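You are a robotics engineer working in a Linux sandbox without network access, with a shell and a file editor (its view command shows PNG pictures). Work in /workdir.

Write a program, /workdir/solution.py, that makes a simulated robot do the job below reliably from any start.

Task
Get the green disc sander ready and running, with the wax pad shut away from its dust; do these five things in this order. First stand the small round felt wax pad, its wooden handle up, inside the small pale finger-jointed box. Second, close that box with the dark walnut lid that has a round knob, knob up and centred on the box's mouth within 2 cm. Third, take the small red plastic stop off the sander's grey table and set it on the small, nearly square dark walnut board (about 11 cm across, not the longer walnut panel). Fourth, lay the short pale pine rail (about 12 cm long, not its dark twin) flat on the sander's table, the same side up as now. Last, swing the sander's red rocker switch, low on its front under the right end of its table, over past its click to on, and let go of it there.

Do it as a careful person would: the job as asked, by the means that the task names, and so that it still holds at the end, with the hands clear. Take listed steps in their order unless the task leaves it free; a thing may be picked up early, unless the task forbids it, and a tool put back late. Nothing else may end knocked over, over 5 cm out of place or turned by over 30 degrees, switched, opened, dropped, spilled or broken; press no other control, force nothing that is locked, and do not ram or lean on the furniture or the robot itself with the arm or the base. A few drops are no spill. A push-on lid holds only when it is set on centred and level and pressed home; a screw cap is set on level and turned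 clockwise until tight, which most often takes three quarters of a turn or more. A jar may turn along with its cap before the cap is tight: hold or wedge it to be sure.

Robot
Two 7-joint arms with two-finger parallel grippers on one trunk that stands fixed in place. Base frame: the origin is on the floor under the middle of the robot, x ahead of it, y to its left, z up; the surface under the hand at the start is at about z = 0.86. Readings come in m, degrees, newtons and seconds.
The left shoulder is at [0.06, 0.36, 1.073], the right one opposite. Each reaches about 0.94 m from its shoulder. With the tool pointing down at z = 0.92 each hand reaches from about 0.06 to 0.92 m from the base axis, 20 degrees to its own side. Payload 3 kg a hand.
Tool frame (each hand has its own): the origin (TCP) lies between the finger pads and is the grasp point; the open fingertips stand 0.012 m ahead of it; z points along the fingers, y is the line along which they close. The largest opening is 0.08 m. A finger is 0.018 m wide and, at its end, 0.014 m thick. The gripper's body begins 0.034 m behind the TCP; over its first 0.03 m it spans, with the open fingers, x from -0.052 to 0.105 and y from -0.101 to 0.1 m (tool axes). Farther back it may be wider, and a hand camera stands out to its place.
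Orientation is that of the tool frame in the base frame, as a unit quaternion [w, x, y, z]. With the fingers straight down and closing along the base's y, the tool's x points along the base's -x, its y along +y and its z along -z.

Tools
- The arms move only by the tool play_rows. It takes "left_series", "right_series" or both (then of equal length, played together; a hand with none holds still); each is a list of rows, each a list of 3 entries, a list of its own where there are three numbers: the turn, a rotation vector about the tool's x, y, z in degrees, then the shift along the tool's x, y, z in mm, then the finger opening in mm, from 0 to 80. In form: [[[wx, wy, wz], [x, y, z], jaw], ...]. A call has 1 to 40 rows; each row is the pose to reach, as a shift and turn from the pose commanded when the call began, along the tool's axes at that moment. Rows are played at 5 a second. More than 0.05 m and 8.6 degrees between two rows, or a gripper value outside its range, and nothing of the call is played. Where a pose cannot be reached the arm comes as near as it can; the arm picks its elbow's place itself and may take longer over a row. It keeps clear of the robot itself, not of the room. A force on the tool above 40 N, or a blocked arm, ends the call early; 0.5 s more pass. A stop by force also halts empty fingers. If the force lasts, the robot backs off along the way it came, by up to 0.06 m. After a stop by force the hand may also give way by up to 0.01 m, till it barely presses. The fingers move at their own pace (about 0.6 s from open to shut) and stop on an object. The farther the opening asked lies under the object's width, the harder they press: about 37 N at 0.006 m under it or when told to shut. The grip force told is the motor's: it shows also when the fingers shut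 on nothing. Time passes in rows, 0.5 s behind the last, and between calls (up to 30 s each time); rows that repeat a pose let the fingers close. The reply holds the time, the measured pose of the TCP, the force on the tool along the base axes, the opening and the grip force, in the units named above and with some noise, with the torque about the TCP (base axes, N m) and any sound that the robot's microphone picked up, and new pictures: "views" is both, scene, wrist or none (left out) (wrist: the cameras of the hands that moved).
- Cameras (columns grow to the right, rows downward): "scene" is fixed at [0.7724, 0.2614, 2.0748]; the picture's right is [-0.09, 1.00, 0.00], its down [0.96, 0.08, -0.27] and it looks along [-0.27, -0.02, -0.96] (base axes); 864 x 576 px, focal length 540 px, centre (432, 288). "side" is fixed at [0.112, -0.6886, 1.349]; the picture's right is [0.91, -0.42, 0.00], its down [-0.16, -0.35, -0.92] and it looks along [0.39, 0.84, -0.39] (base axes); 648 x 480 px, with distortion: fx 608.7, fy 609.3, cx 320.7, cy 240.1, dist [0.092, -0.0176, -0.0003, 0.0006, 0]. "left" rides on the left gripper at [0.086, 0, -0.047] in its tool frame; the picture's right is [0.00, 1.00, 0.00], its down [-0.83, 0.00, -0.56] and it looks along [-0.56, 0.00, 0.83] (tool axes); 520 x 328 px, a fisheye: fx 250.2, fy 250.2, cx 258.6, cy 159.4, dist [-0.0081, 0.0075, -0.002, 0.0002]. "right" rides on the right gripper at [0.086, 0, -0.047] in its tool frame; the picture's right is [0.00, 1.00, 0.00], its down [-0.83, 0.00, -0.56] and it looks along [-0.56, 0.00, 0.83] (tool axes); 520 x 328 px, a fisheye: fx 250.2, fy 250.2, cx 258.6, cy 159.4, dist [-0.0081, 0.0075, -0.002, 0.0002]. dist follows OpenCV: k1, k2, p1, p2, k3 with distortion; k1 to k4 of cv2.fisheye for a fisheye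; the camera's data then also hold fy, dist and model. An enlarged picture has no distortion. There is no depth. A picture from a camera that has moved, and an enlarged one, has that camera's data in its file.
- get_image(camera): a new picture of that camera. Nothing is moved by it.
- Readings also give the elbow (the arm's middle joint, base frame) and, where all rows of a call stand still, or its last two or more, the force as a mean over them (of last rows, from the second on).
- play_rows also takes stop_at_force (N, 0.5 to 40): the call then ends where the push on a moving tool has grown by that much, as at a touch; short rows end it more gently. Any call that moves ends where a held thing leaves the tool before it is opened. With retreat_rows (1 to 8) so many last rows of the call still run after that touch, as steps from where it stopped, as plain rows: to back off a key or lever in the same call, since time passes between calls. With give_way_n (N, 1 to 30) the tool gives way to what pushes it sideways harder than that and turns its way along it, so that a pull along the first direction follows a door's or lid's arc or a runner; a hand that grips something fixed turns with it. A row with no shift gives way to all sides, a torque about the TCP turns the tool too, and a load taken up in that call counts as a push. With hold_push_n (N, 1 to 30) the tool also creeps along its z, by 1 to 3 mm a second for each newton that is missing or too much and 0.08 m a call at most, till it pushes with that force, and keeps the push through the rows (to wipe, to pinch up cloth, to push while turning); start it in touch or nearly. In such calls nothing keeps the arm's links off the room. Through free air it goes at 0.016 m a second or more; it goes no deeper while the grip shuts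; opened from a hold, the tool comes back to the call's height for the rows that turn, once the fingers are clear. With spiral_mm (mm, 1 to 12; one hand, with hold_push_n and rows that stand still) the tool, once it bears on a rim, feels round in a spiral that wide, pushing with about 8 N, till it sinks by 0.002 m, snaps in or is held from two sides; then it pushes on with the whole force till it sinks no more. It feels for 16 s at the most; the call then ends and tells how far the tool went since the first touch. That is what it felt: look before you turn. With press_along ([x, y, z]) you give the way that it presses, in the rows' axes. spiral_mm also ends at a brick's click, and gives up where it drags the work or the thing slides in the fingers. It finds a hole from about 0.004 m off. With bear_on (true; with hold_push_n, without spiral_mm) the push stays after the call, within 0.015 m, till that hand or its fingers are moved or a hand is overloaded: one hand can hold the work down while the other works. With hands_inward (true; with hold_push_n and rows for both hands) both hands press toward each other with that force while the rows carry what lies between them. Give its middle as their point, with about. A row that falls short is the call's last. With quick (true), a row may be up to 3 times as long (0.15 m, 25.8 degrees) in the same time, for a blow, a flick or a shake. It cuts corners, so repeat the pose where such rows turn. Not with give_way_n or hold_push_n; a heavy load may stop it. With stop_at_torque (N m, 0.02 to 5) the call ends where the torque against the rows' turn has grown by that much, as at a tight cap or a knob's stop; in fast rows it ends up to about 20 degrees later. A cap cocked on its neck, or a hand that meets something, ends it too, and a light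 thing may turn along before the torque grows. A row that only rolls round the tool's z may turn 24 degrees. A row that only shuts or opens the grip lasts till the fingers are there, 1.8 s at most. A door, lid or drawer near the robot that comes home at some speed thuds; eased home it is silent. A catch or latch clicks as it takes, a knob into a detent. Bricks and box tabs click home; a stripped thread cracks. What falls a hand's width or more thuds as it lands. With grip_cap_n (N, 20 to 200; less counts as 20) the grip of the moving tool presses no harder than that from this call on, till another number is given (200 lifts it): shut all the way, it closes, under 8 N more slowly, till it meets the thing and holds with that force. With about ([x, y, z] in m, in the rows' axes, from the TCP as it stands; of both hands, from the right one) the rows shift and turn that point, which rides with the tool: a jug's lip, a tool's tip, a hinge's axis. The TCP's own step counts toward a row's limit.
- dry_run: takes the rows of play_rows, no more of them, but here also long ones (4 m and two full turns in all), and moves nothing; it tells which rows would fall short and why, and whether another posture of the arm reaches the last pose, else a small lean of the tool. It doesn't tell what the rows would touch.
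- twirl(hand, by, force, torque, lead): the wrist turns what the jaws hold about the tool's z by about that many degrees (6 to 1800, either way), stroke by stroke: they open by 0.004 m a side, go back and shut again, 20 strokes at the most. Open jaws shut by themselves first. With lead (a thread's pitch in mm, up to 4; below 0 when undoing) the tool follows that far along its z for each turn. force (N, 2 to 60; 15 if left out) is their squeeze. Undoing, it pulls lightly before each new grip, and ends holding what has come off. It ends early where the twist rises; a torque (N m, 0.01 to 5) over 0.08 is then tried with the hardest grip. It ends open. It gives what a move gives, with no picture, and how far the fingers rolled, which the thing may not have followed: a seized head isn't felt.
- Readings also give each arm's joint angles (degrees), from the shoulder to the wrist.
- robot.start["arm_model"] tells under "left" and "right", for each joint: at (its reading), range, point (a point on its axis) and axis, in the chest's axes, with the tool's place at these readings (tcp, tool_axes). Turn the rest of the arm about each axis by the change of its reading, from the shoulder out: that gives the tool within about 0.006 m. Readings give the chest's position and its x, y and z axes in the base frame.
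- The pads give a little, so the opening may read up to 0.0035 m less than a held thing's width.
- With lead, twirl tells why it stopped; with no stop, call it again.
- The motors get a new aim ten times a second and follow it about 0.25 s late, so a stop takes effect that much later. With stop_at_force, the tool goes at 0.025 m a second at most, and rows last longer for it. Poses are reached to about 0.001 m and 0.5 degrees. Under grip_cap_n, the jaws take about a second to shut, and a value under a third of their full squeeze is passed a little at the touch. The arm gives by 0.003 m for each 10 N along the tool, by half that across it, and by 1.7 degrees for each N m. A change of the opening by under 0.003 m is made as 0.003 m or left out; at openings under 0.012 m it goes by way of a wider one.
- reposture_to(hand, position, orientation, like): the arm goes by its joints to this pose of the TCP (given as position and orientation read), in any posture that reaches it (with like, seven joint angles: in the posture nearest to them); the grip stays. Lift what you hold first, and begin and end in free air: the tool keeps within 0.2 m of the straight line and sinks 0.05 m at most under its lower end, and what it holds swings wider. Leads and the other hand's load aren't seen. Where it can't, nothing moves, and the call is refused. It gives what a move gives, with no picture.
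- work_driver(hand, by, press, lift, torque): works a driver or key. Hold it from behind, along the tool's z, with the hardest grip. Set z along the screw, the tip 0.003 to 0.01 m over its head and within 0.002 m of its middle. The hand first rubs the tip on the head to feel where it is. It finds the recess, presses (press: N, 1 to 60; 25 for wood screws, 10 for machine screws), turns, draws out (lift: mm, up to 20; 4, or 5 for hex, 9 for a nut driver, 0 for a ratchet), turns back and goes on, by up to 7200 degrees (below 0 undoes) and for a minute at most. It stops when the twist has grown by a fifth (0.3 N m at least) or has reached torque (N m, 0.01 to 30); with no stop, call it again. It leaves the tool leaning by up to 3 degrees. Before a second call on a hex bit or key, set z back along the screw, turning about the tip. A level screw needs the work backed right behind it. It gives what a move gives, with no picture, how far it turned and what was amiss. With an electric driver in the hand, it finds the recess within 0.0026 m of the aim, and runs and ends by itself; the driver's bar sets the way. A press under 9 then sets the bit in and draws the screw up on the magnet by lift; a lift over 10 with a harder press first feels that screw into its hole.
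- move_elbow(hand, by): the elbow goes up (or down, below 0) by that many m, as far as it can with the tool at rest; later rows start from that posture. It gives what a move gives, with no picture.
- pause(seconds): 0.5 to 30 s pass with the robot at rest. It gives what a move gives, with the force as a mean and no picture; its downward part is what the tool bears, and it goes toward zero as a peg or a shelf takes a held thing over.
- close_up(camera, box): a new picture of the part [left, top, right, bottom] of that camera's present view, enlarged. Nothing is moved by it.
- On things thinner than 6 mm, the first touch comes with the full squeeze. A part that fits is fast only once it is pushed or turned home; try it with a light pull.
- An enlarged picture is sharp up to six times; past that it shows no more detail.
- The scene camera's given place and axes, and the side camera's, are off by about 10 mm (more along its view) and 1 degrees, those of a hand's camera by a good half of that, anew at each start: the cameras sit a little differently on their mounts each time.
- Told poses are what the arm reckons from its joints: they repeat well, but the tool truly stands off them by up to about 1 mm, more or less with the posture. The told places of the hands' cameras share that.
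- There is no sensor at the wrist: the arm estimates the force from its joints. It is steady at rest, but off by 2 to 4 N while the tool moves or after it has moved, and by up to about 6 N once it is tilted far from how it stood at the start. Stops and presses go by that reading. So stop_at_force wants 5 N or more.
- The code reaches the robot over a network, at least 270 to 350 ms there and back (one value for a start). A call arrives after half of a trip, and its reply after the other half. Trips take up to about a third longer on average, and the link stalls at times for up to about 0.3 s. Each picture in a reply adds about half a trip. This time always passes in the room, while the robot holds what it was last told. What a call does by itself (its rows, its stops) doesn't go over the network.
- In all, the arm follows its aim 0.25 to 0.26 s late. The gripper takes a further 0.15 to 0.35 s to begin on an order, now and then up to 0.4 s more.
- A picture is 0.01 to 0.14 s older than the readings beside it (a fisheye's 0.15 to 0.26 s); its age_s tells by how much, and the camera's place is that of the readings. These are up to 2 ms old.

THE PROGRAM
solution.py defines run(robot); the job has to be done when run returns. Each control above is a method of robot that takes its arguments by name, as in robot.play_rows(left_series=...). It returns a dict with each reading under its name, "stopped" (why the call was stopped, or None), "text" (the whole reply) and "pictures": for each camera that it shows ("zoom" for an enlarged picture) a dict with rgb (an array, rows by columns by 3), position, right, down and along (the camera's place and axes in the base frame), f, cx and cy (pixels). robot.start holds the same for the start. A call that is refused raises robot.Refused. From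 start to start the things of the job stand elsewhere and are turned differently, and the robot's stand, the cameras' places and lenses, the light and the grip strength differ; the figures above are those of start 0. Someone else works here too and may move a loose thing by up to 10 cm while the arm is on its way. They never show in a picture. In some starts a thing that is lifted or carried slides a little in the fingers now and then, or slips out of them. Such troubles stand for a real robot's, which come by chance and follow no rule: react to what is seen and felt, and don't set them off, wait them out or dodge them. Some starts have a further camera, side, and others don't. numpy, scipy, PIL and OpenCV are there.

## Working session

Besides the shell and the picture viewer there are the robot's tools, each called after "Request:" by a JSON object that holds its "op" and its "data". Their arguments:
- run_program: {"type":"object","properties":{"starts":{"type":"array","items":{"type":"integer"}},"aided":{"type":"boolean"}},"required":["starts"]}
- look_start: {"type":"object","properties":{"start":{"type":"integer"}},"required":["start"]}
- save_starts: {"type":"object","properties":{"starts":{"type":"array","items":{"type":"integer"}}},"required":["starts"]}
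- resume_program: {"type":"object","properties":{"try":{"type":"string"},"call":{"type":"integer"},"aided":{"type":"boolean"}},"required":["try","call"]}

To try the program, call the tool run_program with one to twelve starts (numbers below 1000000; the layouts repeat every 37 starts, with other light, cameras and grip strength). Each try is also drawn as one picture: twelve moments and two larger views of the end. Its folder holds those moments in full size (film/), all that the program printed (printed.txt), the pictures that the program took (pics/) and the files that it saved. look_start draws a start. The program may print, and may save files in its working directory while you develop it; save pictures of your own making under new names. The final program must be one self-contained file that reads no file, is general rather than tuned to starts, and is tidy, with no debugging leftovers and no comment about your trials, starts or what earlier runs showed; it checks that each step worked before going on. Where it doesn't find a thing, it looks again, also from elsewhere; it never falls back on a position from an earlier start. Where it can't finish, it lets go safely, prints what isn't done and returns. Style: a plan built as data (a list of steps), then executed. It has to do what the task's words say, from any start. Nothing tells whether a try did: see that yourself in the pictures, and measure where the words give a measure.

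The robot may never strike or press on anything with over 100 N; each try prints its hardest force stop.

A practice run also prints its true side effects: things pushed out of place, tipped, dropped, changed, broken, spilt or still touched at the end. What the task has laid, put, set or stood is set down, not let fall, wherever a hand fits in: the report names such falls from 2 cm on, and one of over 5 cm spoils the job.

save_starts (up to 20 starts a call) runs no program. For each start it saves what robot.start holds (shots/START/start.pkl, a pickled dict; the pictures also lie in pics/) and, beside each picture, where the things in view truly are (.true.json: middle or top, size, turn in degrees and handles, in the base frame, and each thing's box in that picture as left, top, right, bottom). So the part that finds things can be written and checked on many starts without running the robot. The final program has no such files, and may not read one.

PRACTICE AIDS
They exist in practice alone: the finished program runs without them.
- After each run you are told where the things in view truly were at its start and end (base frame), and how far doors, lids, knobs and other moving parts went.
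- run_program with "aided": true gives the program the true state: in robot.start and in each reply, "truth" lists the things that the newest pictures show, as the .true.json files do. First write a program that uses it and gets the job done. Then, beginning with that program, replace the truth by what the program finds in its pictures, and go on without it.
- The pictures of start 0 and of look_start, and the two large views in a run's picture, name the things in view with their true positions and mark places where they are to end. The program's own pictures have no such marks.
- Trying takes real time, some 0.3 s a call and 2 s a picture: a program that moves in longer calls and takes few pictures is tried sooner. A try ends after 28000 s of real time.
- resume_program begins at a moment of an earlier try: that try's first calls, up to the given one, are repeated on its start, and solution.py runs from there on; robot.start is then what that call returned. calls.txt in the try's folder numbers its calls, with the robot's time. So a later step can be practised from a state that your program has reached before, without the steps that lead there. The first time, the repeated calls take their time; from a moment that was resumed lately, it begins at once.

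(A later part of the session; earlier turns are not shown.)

Request:
{"op": "run_program", "data": {"starts": [129,130,131,132,133,134,135,136]}}

```text
start 129: the program ran to its end; ended at 436 s after 150 calls; force stops 0; side effects: none; picture: runs/035_start129/film.png
truly, at the start (base frame, m): felt wax pad middle [0.546, -0.102, 0.885], turned -100.0 degrees; finger-jointed box top [0.75, -0.14, 0.865], turned -90.0 degrees; walnut box lid middle [0.346, -0.007, 0.877], turned -90.0 degrees; box mouth top [0.75, -0.14, 0.916], turned -90.0 degrees; red rail stop middle [0.804, 0.154, 0.985], turned -29.0 degrees; walnut blank middle [0.938, 0.308, 0.868], turned -168.0 degrees; pegged pine rail middle [0.467, 0.161, 0.871], turned 158.0 degrees; sander table top [0.796, 0.09, 0.97], turned -90.0 degrees; sander switch middle [0.843, -0.031, 0.908], turned to -11.0 degrees (shut -11.0, open 11.0); carver power button middle [0.605, -0.278, 0.911], slid to -0.0 (shut 0.0, open 0.002); head down button middle [0.582, -0.322, 0.911], slid to -0.0 (shut 0.0, open 0.002); carriage back button middle [0.582, -0.363, 0.911], slid to -0.0 (shut 0.0, open 0.002); head up button middle [0.625, -0.322, 0.911], slid to -0.0 (shut 0.0, open 0.002); oil dish middle [0.61, 0.38, 0.875], turned -82.0 degrees; carriage forward button middle [0.625, -0.363, 0.911], slid to -0.0 (shut 0.0, open 0.002); gantry return button middle [0.582, -0.404, 0.911], slid to -0.0 (shut 0.0, open 0.002)
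truly, at the end (base frame, m): felt wax pad middle [0.748, -0.138, 0.89], turned -144.0 degrees; walnut box lid middle [0.75, -0.141, 0.933], turned -90.0 degrees; box mouth top [0.75, -0.14, 0.916], turned -90.0 degrees; red rail stop middle [0.926, 0.309, 0.891], turned -4.0 degrees; walnut blank middle [0.938, 0.308, 0.868], turned -168.0 degrees; pegged pine rail middle [0.794, 0.126, 0.981], turned -68.0 degrees; sander table top [0.796, 0.09, 0.97], turned -90.0 degrees; sander switch middle [0.843, -0.031, 0.908], turned to 10.9 degrees (shut -11.0, open 11.0); gantry return button middle [0.582, -0.404, 0.911], slid to -0.0 (shut 0.0, open 0.002)
truly, parts that move: sander switch turns from -11 (shut) to 11 (open) degrees: -11 at the start, -11 to 10.9 on the way, 10.9 at the end; carver power button slides from 0 (shut) to 2 (open) mm: -0 at the start, -0 to -0 on the way, -0 at the end; head down button slides from 0 (shut) to 2 (open) mm: -0 at the start, -0 to -0 on the way, -0 at the end; carriage back button slides from 0 (shut) to 2 (open) mm: -0 at the start, -0 to -0 on the way, -0 at the end; head up button slides from 0 (shut) to 2 (open) mm: -0 at the start, -0 to -0 on the way, -0 at the end; carriage forward button slides from 0 (shut) to 2 (open) mm: -0 at the start, -0 to -0 on the way, -0 at the end; gantry return button slides from 0 (shut) to 2 (open) mm: -0 at the start, -0 to -0 on the way, -0 at the end; gantry away button slides from 0 (shut) to 2 (open) mm: -0 at the start, -0 to -0 on the way, -0 at the end
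stand the wax pad in the box: the right arm stopped in row 8 (right hand): the held thing left the tool
stand the wax pad in the box: the left arm stopped in row 7 (left hand): the held thing left the tool
Done: stand the wax pad in the box
Done: close the box with its lid
Done: set the stop on the walnut board
Done: lay the pine rail on the sander's table
Done: switch the sander on

start 130: the program ran to its end; ended at 304 s after 106 calls; force stops 0; side effects: none; picture: runs/035_start130/film.png
truly, at the start (base frame, m): felt wax pad middle [0.501, -0.079, 0.885], turned -8.0 degrees; finger-jointed box top [0.75, -0.14, 0.865], turned -90.0 degrees; walnut box lid middle [0.408, -0.302, 0.877], turned -90.0 degrees; box mouth top [0.75, -0.14, 0.916], turned -90.0 degrees; red rail stop middle [0.815, 0.1, 0.985], turned -20.0 degrees; walnut blank middle [0.86, 0.394, 0.868], turned -94.0 degrees; pegged pine rail middle [0.473, 0.2, 0.871], turned 7.0 degrees; sander table top [0.796, 0.09, 0.97], turned -90.0 degrees; sander switch middle [0.843, -0.031, 0.908], turned to -11.0 degrees (shut -11.0, open 11.0); carver power button middle [0.605, -0.278, 0.911], slid to -0.0 (shut 0.0, open 0.002); head down button middle [0.582, -0.322, 0.911], slid to -0.0 (shut 0.0, open 0.002); head up button middle [0.625, -0.322, 0.911], slid to -0.0 (shut 0.0, open 0.002); carriage back button middle [0.582, -0.363, 0.911], slid to -0.0 (shut 0.0, open 0.002); carriage forward button middle [0.625, -0.363, 0.911], slid to -0.0 (shut 0.0, open 0.002); gantry return button middle [0.582, -0.404, 0.911], slid to -0.0 (shut 0.0, open 0.002); gantry away button middle [0.625, -0.404, 0.911], slid to -0.0 (shut 0.0, open 0.002)
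truly, at the end (base frame, m): felt wax pad middle [0.749, -0.139, 0.89], turned -70.0 degrees; walnut box lid middle [0.75, -0.141, 0.933], turned -90.0 degrees; box mouth top [0.75, -0.14, 0.916], turned -90.0 degrees; red rail stop middle [0.859, 0.394, 0.891], turned 11.0 degrees; walnut blank middle [0.86, 0.394, 0.868], turned -94.0 degrees; pegged pine rail middle [0.794, 0.125, 0.981], turned -69.0 degrees; sander table top [0.796, 0.09, 0.97], turned -90.0 degrees; sander switch middle [0.843, -0.031, 0.908], turned to 10.9 degrees (shut -11.0, open 11.0); gantry return button middle [0.582, -0.404, 0.911], slid to -0.0 (shut 0.0, open 0.002)
truly, parts that move: sander switch turns from -11 (shut) to 11 (open) degrees: -11 at the start, -11 to 10.9 on the way, 10.9 at the end; carver power button slides from 0 (shut) to 2 (open) mm: -0 at the start, -0 to -0 on the way, -0 at the end; head down button slides from 0 (shut) to 2 (open) mm: -0 at the start, -0 to -0 on the way, -0 at the end; head up button slides from 0 (shut) to 2 (open) mm: -0 at the start, -0 to -0 on the way, -0 at the end; carriage back button slides from 0 (shut) to 2 (open) mm: -0 at the start, -0 to -0 on the way, -0 at the end; carriage forward button slides from 0 (shut) to 2 (open) mm: -0 at the start, -0 to -0 on the way, -0 at the end; gantry return button slides from 0 (shut) to 2 (open) mm: -0 at the start, -0 to -0 on the way, -0 at the end; gantry away button slides from 0 (shut) to 2 (open) mm: -0 at the start, -0 to -0 on the way, -0 at the end
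Done: stand the wax pad in the box
Done: close the box with its lid
Done: set the stop on the walnut board
Done: lay the pine rail on the sander's table
Done: switch the sander on

start 131: the program ran to its end; ended at 407 s after 144 calls; force stops 0; side effects: none; picture: runs/035_start131/film.png
truly, at the start (base frame, m): felt wax pad middle [0.347, -0.03, 0.885], turned 101.0 degrees; finger-jointed box top [0.7, -0.19, 0.865], turned -90.0 degrees; walnut box lid middle [0.281, -0.313, 0.877], turned -90.0 degrees; box mouth top [0.7, -0.19, 0.916], turned -90.0 degrees; red rail stop middle [0.761, 0.005, 0.985], turned -49.0 degrees; walnut blank middle [0.828, 0.334, 0.868], turned -73.0 degrees; pegged pine rail middle [0.442, 0.094, 0.871], turned 109.0 degrees; sander table top [0.746, 0.04, 0.97], turned -90.0 degrees; sander switch middle [0.793, -0.081, 0.908], turned to -11.0 degrees (shut -11.0, open 11.0); carver power button middle [0.555, -0.328, 0.911], slid to -0.0 (shut 0.0, open 0.002); head down button middle [0.532, -0.372, 0.911], slid to -0.0 (shut 0.0, open 0.002); head up button middle [0.575, -0.372, 0.911], slid to -0.0 (shut 0.0, open 0.002); carriage back button middle [0.532, -0.413, 0.911], slid to -0.0 (shut 0.0, open 0.002); carriage forward button middle [0.575, -0.413, 0.911], slid to -0.0 (shut 0.0, open 0.002); gantry return button middle [0.532, -0.454, 0.911], slid to -0.0 (shut 0.0, open 0.002); gantry away button middle [0.575, -0.454, 0.911], slid to -0.0 (shut 0.0, open 0.002)
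truly, at the end (base frame, m): felt wax pad middle [0.7, -0.191, 0.89], turned 63.0 degrees; walnut box lid middle [0.7, -0.191, 0.933], turned -90.0 degrees; box mouth top [0.7, -0.19, 0.916], turned -90.0 degrees; red rail stop middle [0.828, 0.332, 0.891], turned -53.0 degrees; walnut blank middle [0.828, 0.334, 0.868], turned -73.0 degrees; pegged pine rail middle [0.744, 0.078, 0.981], turned 111.0 degrees; sander table top [0.746, 0.04, 0.97], turned -90.0 degrees; sander switch middle [0.793, -0.081, 0.908], turned to 11.0 degrees (shut -11.0, open 11.0); gantry return button middle [0.532, -0.454, 0.911], slid to -0.0 (shut 0.0, open 0.002); gantry away button middle [0.575, -0.454, 0.911], slid to -0.0 (shut 0.0, open 0.002); carriage back button middle [0.532, -0.413, 0.911], slid to -0.0 (shut 0.0, open 0.002); carriage forward button middle [0.575, -0.413, 0.911], slid to -0.0 (shut 0.0, open 0.002); head down button middle [0.532, -0.372, 0.911], slid to -0.0 (shut 0.0, open 0.002)
truly, parts that move: sander switch turns from -11 (shut) to 11 (open) degrees: -11 at the start, -11 to 11 on the way, 11 at the end; carver power button slides from 0 (shut) to 2 (open) mm: -0 at the start, -0 to -0 on the way, -0 at the end; head down button slides from 0 (shut) to 2 (open) mm: -0 at the start, -0 to -0 on the way, -0 at the end; head up button slides from 0 (shut) to 2 (open) mm: -0 at the start, -0 to -0 on the way, -0 at the end; carriage back button slides from 0 (shut) to 2 (open) mm: -0 at the start, -0 to -0 on the way, -0 at the end; carriage forward button slides from 0 (shut) to 2 (open) mm: -0 at the start, -0 to -0 on the way, -0 at the end; gantry return button slides from 0 (shut) to 2 (open) mm: -0 at the start, -0 to -0 on the way, -0 at the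 end; gantry away button slides from 0 (shut) to 2 (open) mm: -0 at the start, -0 to -0 on the way, -0 at the end
Done: stand the wax pad in the box
close the box with its lid: the box may not be where it was
Done: close the box with its lid
Done: set the stop on the walnut board
Done: lay the pine rail on the sander's table
Done: switch the sander on

start 132: the program ran to its end; ended at 347 s after 118 calls; force stops 0; side effects: none; picture: runs/035_start132/film.png
truly, at the start (base frame, m): felt wax pad middle [0.436, 0.007, 0.885], turned -179.0 degrees; finger-jointed box top [0.8, -0.09, 0.865], turned -90.0 degrees; walnut box lid middle [0.359, -0.256, 0.877], turned -90.0 degrees; box mouth top [0.8, -0.09, 0.916], turned -90.0 degrees; red rail stop middle [0.878, 0.105, 0.985], turned -60.0 degrees; walnut blank middle [0.961, 0.385, 0.868], turned 18.0 degrees; pegged pine rail middle [0.82, 0.316, 0.871], turned -10.0 degrees; sander table top [0.846, 0.14, 0.97], turned -90.0 degrees; sander switch middle [0.893, 0.019, 0.908], turned to -11.0 degrees (shut -11.0, open 11.0); head down button middle [0.632, -0.272, 0.911], slid to -0.0 (shut 0.0, open 0.002); carver power button middle [0.655, -0.228, 0.911], slid to -0.0 (shut 0.0, open 0.002); carriage back button middle [0.632, -0.313, 0.911], slid to -0.0 (shut 0.0, open 0.002); head up button middle [0.675, -0.272, 0.911], slid to -0.0 (shut 0.0, open 0.002); gantry return button middle [0.632, -0.354, 0.911], slid to -0.0 (shut 0.0, open 0.002); carriage forward button middle [0.675, -0.313, 0.911], slid to -0.0 (shut 0.0, open 0.002); gantry away button middle [0.675, -0.354, 0.911], slid to -0.0 (shut 0.0, open 0.002)
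truly, at the end (base frame, m): felt wax pad middle [0.801, -0.091, 0.89], turned 132.0 degrees; walnut box lid middle [0.799, -0.09, 0.933], turned 90.0 degrees; box mouth top [0.8, -0.09, 0.916], turned -90.0 degrees; red rail stop middle [0.941, 0.382, 0.891], turned -87.0 degrees; walnut blank middle [0.961, 0.385, 0.868], turned 18.0 degrees; pegged pine rail middle [0.847, 0.174, 0.981], turned -69.0 degrees; sander table top [0.846, 0.14, 0.97], turned -90.0 degrees; sander switch middle [0.893, 0.019, 0.908], turned to 10.9 degrees (shut -11.0, open 11.0)
truly, parts that move: sander switch turns from -11 (shut) to 11 (open) degrees: -11 at the start, -11 to 10.9 on the way, 10.9 at the end; head down button slides from 0 (shut) to 2 (open) mm: -0 at the start, -0 to -0 on the way, -0 at the end; carver power button slides from 0 (shut) to 2 (open) mm: -0 at the start, -0 to -0 on the way, -0 at the end; carriage back button slides from 0 (shut) to 2 (open) mm: -0 at the start, -0 to -0 on the way, -0 at the end; head up button slides from 0 (shut) to 2 (open) mm: -0 at the start, -0 to -0 on the way, -0 at the end; gantry return button slides from 0 (shut) to 2 (open) mm: -0 at the start, -0 to -0 on the way, -0 at the end; carriage forward button slides from 0 (shut) to 2 (open) mm: -0 at the start, -0 to -0 on the way, -0 at the end; gantry away button slides from 0 (shut) to 2 (open) mm: -0 at the start, -0 to -0 on the way, -0 at the end
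Done: stand the wax pad in the box
Done: close the box with its lid
set the stop on the walnut board: the stop may not be where it was
Done: set the stop on the walnut board
Done: lay the pine rail on the sander's table
Done: switch the sander on

start 133: the program ran to its end; ended at 303 s after 105 calls; force stops 0; side effects: none; picture: runs/035_start133/film.png
truly, at the start (base frame, m): felt wax pad middle [0.57, -0.228, 0.885], turned 26.0 degrees; finger-jointed box top [0.7, -0.19, 0.865], turned -90.0 degrees; walnut box lid middle [0.431, -0.019, 0.877], turned -90.0 degrees; box mouth top [0.7, -0.19, 0.916], turned -90.0 degrees; red rail stop middle [0.747, 0.095, 0.985], turned 50.0 degrees; walnut blank middle [0.841, 0.296, 0.868], turned -140.0 degrees; pegged pine rail middle [0.413, 0.133, 0.871], turned 122.0 degrees; sander table top [0.746, 0.04, 0.97], turned -90.0 degrees; sander switch middle [0.793, -0.081, 0.908], turned to -11.0 degrees (shut -11.0, open 11.0); pegged walnut rail middle [0.602, 0.115, 0.871], turned 7.0 degrees; carver power button middle [0.555, -0.328, 0.911], slid to -0.0 (shut 0.0, open 0.002); head down button middle [0.532, -0.372, 0.911], slid to -0.0 (shut 0.0, open 0.002); wax tin lid middle [0.57, -0.04, 0.883], turned -80.0 degrees; head up button middle [0.575, -0.372, 0.911], slid to -0.0 (shut 0.0, open 0.002); sanding disc middle [0.804, 0.04, 0.985], turned to 0.0 degrees (shut 0.0, open 360.0); wax tin middle [0.57, -0.04, 0.872], turned -80.0 degrees
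truly, at the end (base frame, m): felt wax pad middle [0.7, -0.19, 0.89], turned 22.0 degrees; walnut box lid middle [0.7, -0.189, 0.933], turned -90.0 degrees; box mouth top [0.7, -0.19, 0.916], turned -90.0 degrees; red rail stop middle [0.842, 0.297, 0.891], turned 69.0 degrees; walnut blank middle [0.841, 0.296, 0.868], turned -140.0 degrees; pegged pine rail middle [0.745, 0.078, 0.981], turned 111.0 degrees; sander table top [0.746, 0.04, 0.97], turned -90.0 degrees; sander switch middle [0.793, -0.081, 0.908], turned to 10.9 degrees (shut -11.0, open 11.0); gantry return button middle [0.532, -0.454, 0.911], slid to -0.0 (shut 0.0, open 0.002); gantry away button middle [0.575, -0.454, 0.911], slid to -0.0 (shut 0.0, open 0.002); carriage back button middle [0.532, -0.413, 0.911], slid to -0.0 (shut 0.0, open 0.002); carriage forward button middle [0.575, -0.413, 0.911], slid to -0.0 (shut 0.0, open 0.002); head down button middle [0.532, -0.372, 0.911], slid to -0.0 (shut 0.0, open 0.002)
truly, parts that move: sander switch turns from -11 (shut) to 11 (open) degrees: -11 at the start, -11 to 10.9 on the way, 10.9 at the end; carver power button slides from 0 (shut) to 2 (open) mm: -0 at the start, -0 to -0 on the way, -0 at the end; head down button slides from 0 (shut) to 2 (open) mm: -0 at the start, -0 to -0 on the way, -0 at the end; head up button slides from 0 (shut) to 2 (open) mm: -0 at the start, -0 to -0 on the way, -0 at the end; sanding disc turns from 0 (shut) to 360 (open) degrees: 0 at the start, 0 to 18180.3 on the way, 18180.3 at the end; carriage back button slides from 0 (shut) to 2 (open) mm: -0 at the start, -0 to -0 on the way, -0 at the end; carriage forward button slides from 0 (shut) to 2 (open) mm: -0 at the start, -0 to -0 on the way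, -0 at the end; gantry away button slides from 0 (shut) to 2 (open) mm: -0 at the start, -0 to -0 on the way, -0 at the end
Done: stand the wax pad in the box
Done: close the box with its lid
Done: set the stop on the walnut board
Done: lay the pine rail on the sander's table
Done: switch the sander on

start 134: the program ran to its end; ended at 341 s after 120 calls; force stops 0; side effects: none; picture: runs/035_start134/film.png
truly, at the start (base frame, m): felt wax pad middle [0.588, 0.002, 0.885], turned 47.0 degrees; finger-jointed box top [0.7, 0.06, 0.865], turned -90.0 degrees; walnut box lid middle [0.275, -0.027, 0.877], turned -90.0 degrees; box mouth top [0.7, 0.06, 0.916], turned -90.0 degrees; red rail stop middle [0.77, 0.373, 0.985], turned -150.0 degrees; walnut blank middle [0.845, 0.536, 0.868], turned -53.0 degrees; pegged pine rail middle [0.422, 0.387, 0.871], turned -103.0 degrees; sander table top [0.746, 0.29, 0.97], turned -90.0 degrees; sander switch middle [0.793, 0.169, 0.908], turned to -11.0 degrees (shut -11.0, open 11.0); carver power button middle [0.555, -0.078, 0.911], slid to -0.0 (shut 0.0, open 0.002); head down button middle [0.532, -0.122, 0.911], slid to -0.0 (shut 0.0, open 0.002); head up button middle [0.575, -0.122, 0.911], slid to -0.0 (shut 0.0, open 0.002); carriage back button middle [0.532, -0.163, 0.911], slid to -0.0 (shut 0.0, open 0.002); carriage forward button middle [0.575, -0.163, 0.911], slid to -0.0 (shut 0.0, open 0.002); gantry return button middle [0.532, -0.204, 0.911], slid to -0.0 (shut 0.0, open 0.002); pegged walnut rail middle [0.602, 0.365, 0.871], turned 7.0 degrees
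truly, at the end (base frame, m): felt wax pad middle [0.7, 0.06, 0.89], turned 93.0 degrees; finger-jointed box top [0.7, 0.06, 0.865], turned -90.0 degrees; walnut box lid middle [0.7, 0.059, 0.933], turned -90.0 degrees; box mouth top [0.7, 0.06, 0.916], turned -90.0 degrees; red rail stop middle [0.844, 0.535, 0.891], turned -112.0 degrees; walnut blank middle [0.845, 0.536, 0.868], turned -53.0 degrees; pegged pine rail middle [0.745, 0.324, 0.981], turned -70.0 degrees; sander table top [0.746, 0.29, 0.97], turned -90.0 degrees; sander switch middle [0.793, 0.169, 0.908], turned to 11.0 degrees (shut -11.0, open 11.0); oil dish middle [0.56, 0.58, 0.875], turned -82.0 degrees; sanding block middle [0.575, 0.685, 0.875], turned -19.0 degrees
truly, parts that move: sander switch turns from -11 (shut) to 11 (open) degrees: -11 at the start, -11 to 11 on the way, 11 at the end; carver power button slides from 0 (shut) to 2 (open) mm: -0 at the start, -0 to -0 on the way, -0 at the end; head down button slides from 0 (shut) to 2 (open) mm: -0 at the start, -0 to -0 on the way, -0 at the end; head up button slides from 0 (shut) to 2 (open) mm: -0 at the start, -0 to -0 on the way, -0 at the end; carriage back button slides from 0 (shut) to 2 (open) mm: -0 at the start, -0 to -0 on the way, -0 at the end; carriage forward button slides from 0 (shut) to 2 (open) mm: -0 at the start, -0 to -0 on the way, -0 at the end; gantry return button slides from 0 (shut) to 2 (open) mm: -0 at the start, -0 to -0 on the way, -0 at the end; gantry away button slides from 0 (shut) to 2 (open) mm: -0 at the start, -0 to -0 on the way, -0 at the end
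stand the wax pad in the box: the fingers were stopped short of the pad
Done: stand the wax pad in the box
Done: close the box with its lid
Done: set the stop on the walnut board
Done: lay the pine rail on the sander's table
Done: switch the sander on

start 135: the program ran to its end; ended at 333 s after 122 calls; force stops 0; side effects: none; picture: runs/035_start135/film.png
truly, at the start (base frame, m): felt wax pad middle [0.524, -0.012, 0.885], turned 67.0 degrees; finger-jointed box top [0.75, -0.14, 0.865], turned -90.0 degrees; walnut box lid middle [0.335, -0.056, 0.877], turned -90.0 degrees; box mouth top [0.75, -0.14, 0.916], turned -90.0 degrees; red rail stop middle [0.773, 0.098, 0.985], turned -29.0 degrees; walnut blank middle [0.906, 0.3, 0.868], turned -27.0 degrees; pegged pine rail middle [0.491, 0.295, 0.871], turned -34.0 degrees; sander table top [0.796, 0.09, 0.97], turned -90.0 degrees; sander switch middle [0.843, -0.031, 0.908], turned to -11.0 degrees (shut -11.0, open 11.0); carver power button middle [0.605, -0.278, 0.911], slid to -0.0 (shut 0.0, open 0.002); head up button middle [0.625, -0.322, 0.911], slid to -0.0 (shut 0.0, open 0.002); head down button middle [0.582, -0.322, 0.911], slid to -0.0 (shut 0.0, open 0.002); carriage forward button middle [0.625, -0.363, 0.911], slid to -0.0 (shut 0.0, open 0.002); carriage back button middle [0.582, -0.363, 0.911], slid to -0.0 (shut 0.0, open 0.002); gantry away button middle [0.625, -0.404, 0.911], slid to -0.0 (shut 0.0, open 0.002); gantry return button middle [0.582, -0.404, 0.911], slid to -0.0 (shut 0.0, open 0.002)
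truly, at the end (base frame, m): felt wax pad middle [0.75, -0.141, 0.89], turned 48.0 degrees; walnut box lid middle [0.751, -0.14, 0.933], turned -90.0 degrees; box mouth top [0.75, -0.14, 0.916], turned -90.0 degrees; red rail stop middle [0.905, 0.299, 0.891], turned -12.0 degrees; walnut blank middle [0.906, 0.3, 0.868], turned -27.0 degrees; pegged pine rail middle [0.796, 0.123, 0.981], turned -68.0 degrees; sander table top [0.796, 0.09, 0.97], turned -90.0 degrees; sander switch middle [0.843, -0.031, 0.908], turned to 10.9 degrees (shut -11.0, open 11.0); gantry return button middle [0.582, -0.404, 0.911], slid to -0.0 (shut 0.0, open 0.002)
truly, parts that move: sander switch turns from -11 (shut) to 11 (open) degrees: -11 at the start, -11 to 10.9 on the way, 10.9 at the end; carver power button slides from 0 (shut) to 2 (open) mm: -0 at the start, -0 to -0 on the way, -0 at the end; head up button slides from 0 (shut) to 2 (open) mm: -0 at the start, -0 to -0 on the way, -0 at the end; head down button slides from 0 (shut) to 2 (open) mm: -0 at the start, -0 to -0 on the way, -0 at the end; carriage forward button slides from 0 (shut) to 2 (open) mm: -0 at the start, -0 to -0 on the way, -0 at the end; carriage back button slides from 0 (shut) to 2 (open) mm: -0 at the start, -0 to -0 on the way, -0 at the end; gantry away button slides from 0 (shut) to 2 (open) mm: -0 at the start, -0 to -0 on the way, -0 at the end; gantry return button slides from 0 (shut) to 2 (open) mm: -0 at the start, -0 to -0 on the way, -0 at the end
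Done: stand the wax pad in the box
Done: close the box with its lid
set the stop on the walnut board: the stop may not be where it was
Done: set the stop on the walnut board
Done: lay the pine rail on the sander's table
Done: switch the sander on

start 136: the program ran to its end; ended at 277 s after 102 calls; force stops 0; side effects: none; picture: runs/035_start136/film.png
truly, at the start (base frame, m): felt wax pad middle [0.502, 0.116, 0.885], turned 139.0 degrees; finger-jointed box top [0.7, 0.16, 0.865], turned -90.0 degrees; walnut box lid middle [0.33, 0.05, 0.877], turned -90.0 degrees; box mouth top [0.7, 0.16, 0.916], turned -90.0 degrees; red rail stop middle [0.769, 0.462, 0.985], turned -15.0 degrees; walnut blank middle [0.873, 0.658, 0.868], turned -3.0 degrees; pegged pine rail middle [0.442, 0.548, 0.871], turned -97.0 degrees; sander table top [0.746, 0.39, 0.97], turned -90.0 degrees; sander switch middle [0.793, 0.269, 0.908], turned to -11.0 degrees (shut -11.0, open 11.0); head down button middle [0.532, -0.022, 0.911], slid to -0.0 (shut 0.0, open 0.002); carver power button middle [0.555, 0.022, 0.911], slid to -0.0 (shut 0.0, open 0.002); carriage back button middle [0.532, -0.063, 0.911], slid to -0.0 (shut 0.0, open 0.002); head up button middle [0.575, -0.022, 0.911], slid to -0.0 (shut 0.0, open 0.002); carriage forward button middle [0.575, -0.063, 0.911], slid to -0.0 (shut 0.0, open 0.002); gantry return button middle [0.532, -0.104, 0.911], slid to -0.0 (shut 0.0, open 0.002); gantry away button middle [0.575, -0.104, 0.911], slid to -0.0 (shut 0.0, open 0.002)
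truly, at the end (base frame, m): felt wax pad middle [0.7, 0.159, 0.89], turned -149.0 degrees; walnut box lid middle [0.7, 0.16, 0.933], turned -90.0 degrees; box mouth top [0.7, 0.16, 0.916], turned -90.0 degrees; red rail stop middle [0.862, 0.653, 0.891], turned 13.0 degrees; walnut blank middle [0.873, 0.658, 0.868], turned -3.0 degrees; pegged pine rail middle [0.739, 0.357, 0.981], turned -104.0 degrees; sander table top [0.746, 0.39, 0.97], turned -90.0 degrees; sander switch middle [0.793, 0.269, 0.908], turned to 10.9 degrees (shut -11.0, open 11.0); oil dish middle [0.56, 0.68, 0.875], turned -82.0 degrees
truly, parts that move: sander switch turns from -11 (shut) to 11 (open) degrees: -11 at the start, -11 to 10.9 on the way, 10.9 at the end; head down button slides from 0 (shut) to 2 (open) mm: -0 at the start, -0 to -0 on the way, -0 at the end; carver power button slides from 0 (shut) to 2 (open) mm: -0 at the start, -0 to -0 on the way, -0 at the end; carriage back button slides from 0 (shut) to 2 (open) mm: -0 at the start, -0 to -0 on the way, -0 at the end; head up button slides from 0 (shut) to 2 (open) mm: -0 at the start, -0 to -0 on the way, -0 at the end; carriage forward button slides from 0 (shut) to 2 (open) mm: -0 at the start, -0 to -0 on the way, -0 at the end; gantry return button slides from 0 (shut) to 2 (open) mm: -0 at the start, -0 to -0 on the way, -0 at the end; gantry away button slides from 0 (shut) to 2 (open) mm: -0 at the start, -0 to -0 on the way, -0 at the end
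Done: stand the wax pad in the box
Done: close the box with its lid
Done: set the stop on the walnut board
Done: lay the pine rail on the sander's table
Done: switch the sander on
```

```bash
cd /workdir; md5sum solution.py runs/03[1-5]_*/solution.py | cut -d' ' -f1 | sort | uniq -c; grep -nE "open\(|pickle|truth|imread|np\.load|start [0-9]|TODO" solution.py; for k in "left the tool\|lost the\|slipped" "fingers missed" "stopped short" "may not be" "Not done"; do echo "$k: $(grep -l "$k" runs/03[1-5]_*/printed.txt | wc -l) tries, $(cat runs/03[1-5]_*/printed.txt | grep -c "$k") times"; done; echo "miss or short: $(grep -l 'fingers missed\|stopped short' runs/03[1-5]_*/printed.txt | wc -l)"; grep -l "left the tool" runs/03[1-5]_*/printed.txt | tr '\n' ' '
```

```text
     38 1c202913fcaf911ffc7f1b741e94a9c0
left the tool\|lost the\|slipped: 7 tries, 9 times
fingers missed: 11 tries, 11 times
stopped short: 1 tries, 1 times
may not be: 12 tries, 14 times
Not done: 0 tries, 0 times
miss or short: 12
runs/031_start100/printed.txt runs/032_start110/printed.txt runs/033_start113/printed.txt runs/033_start115/printed.txt runs/034_start120/printed.txt runs/034_start122/printed.txt runs/035_start129/printed.txt 
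```

View /workdir/runs/035_start129/film.png

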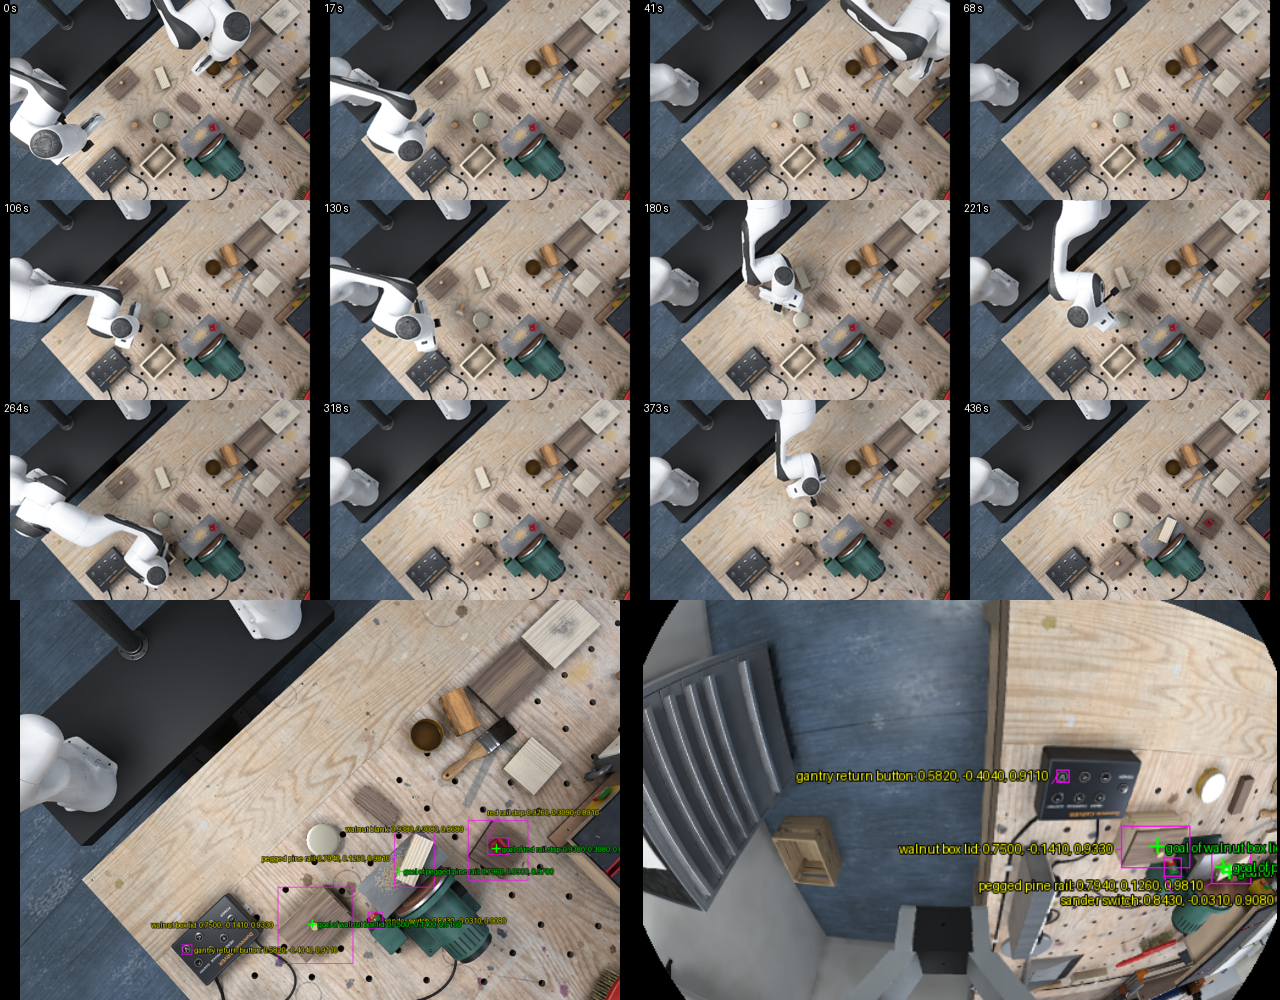

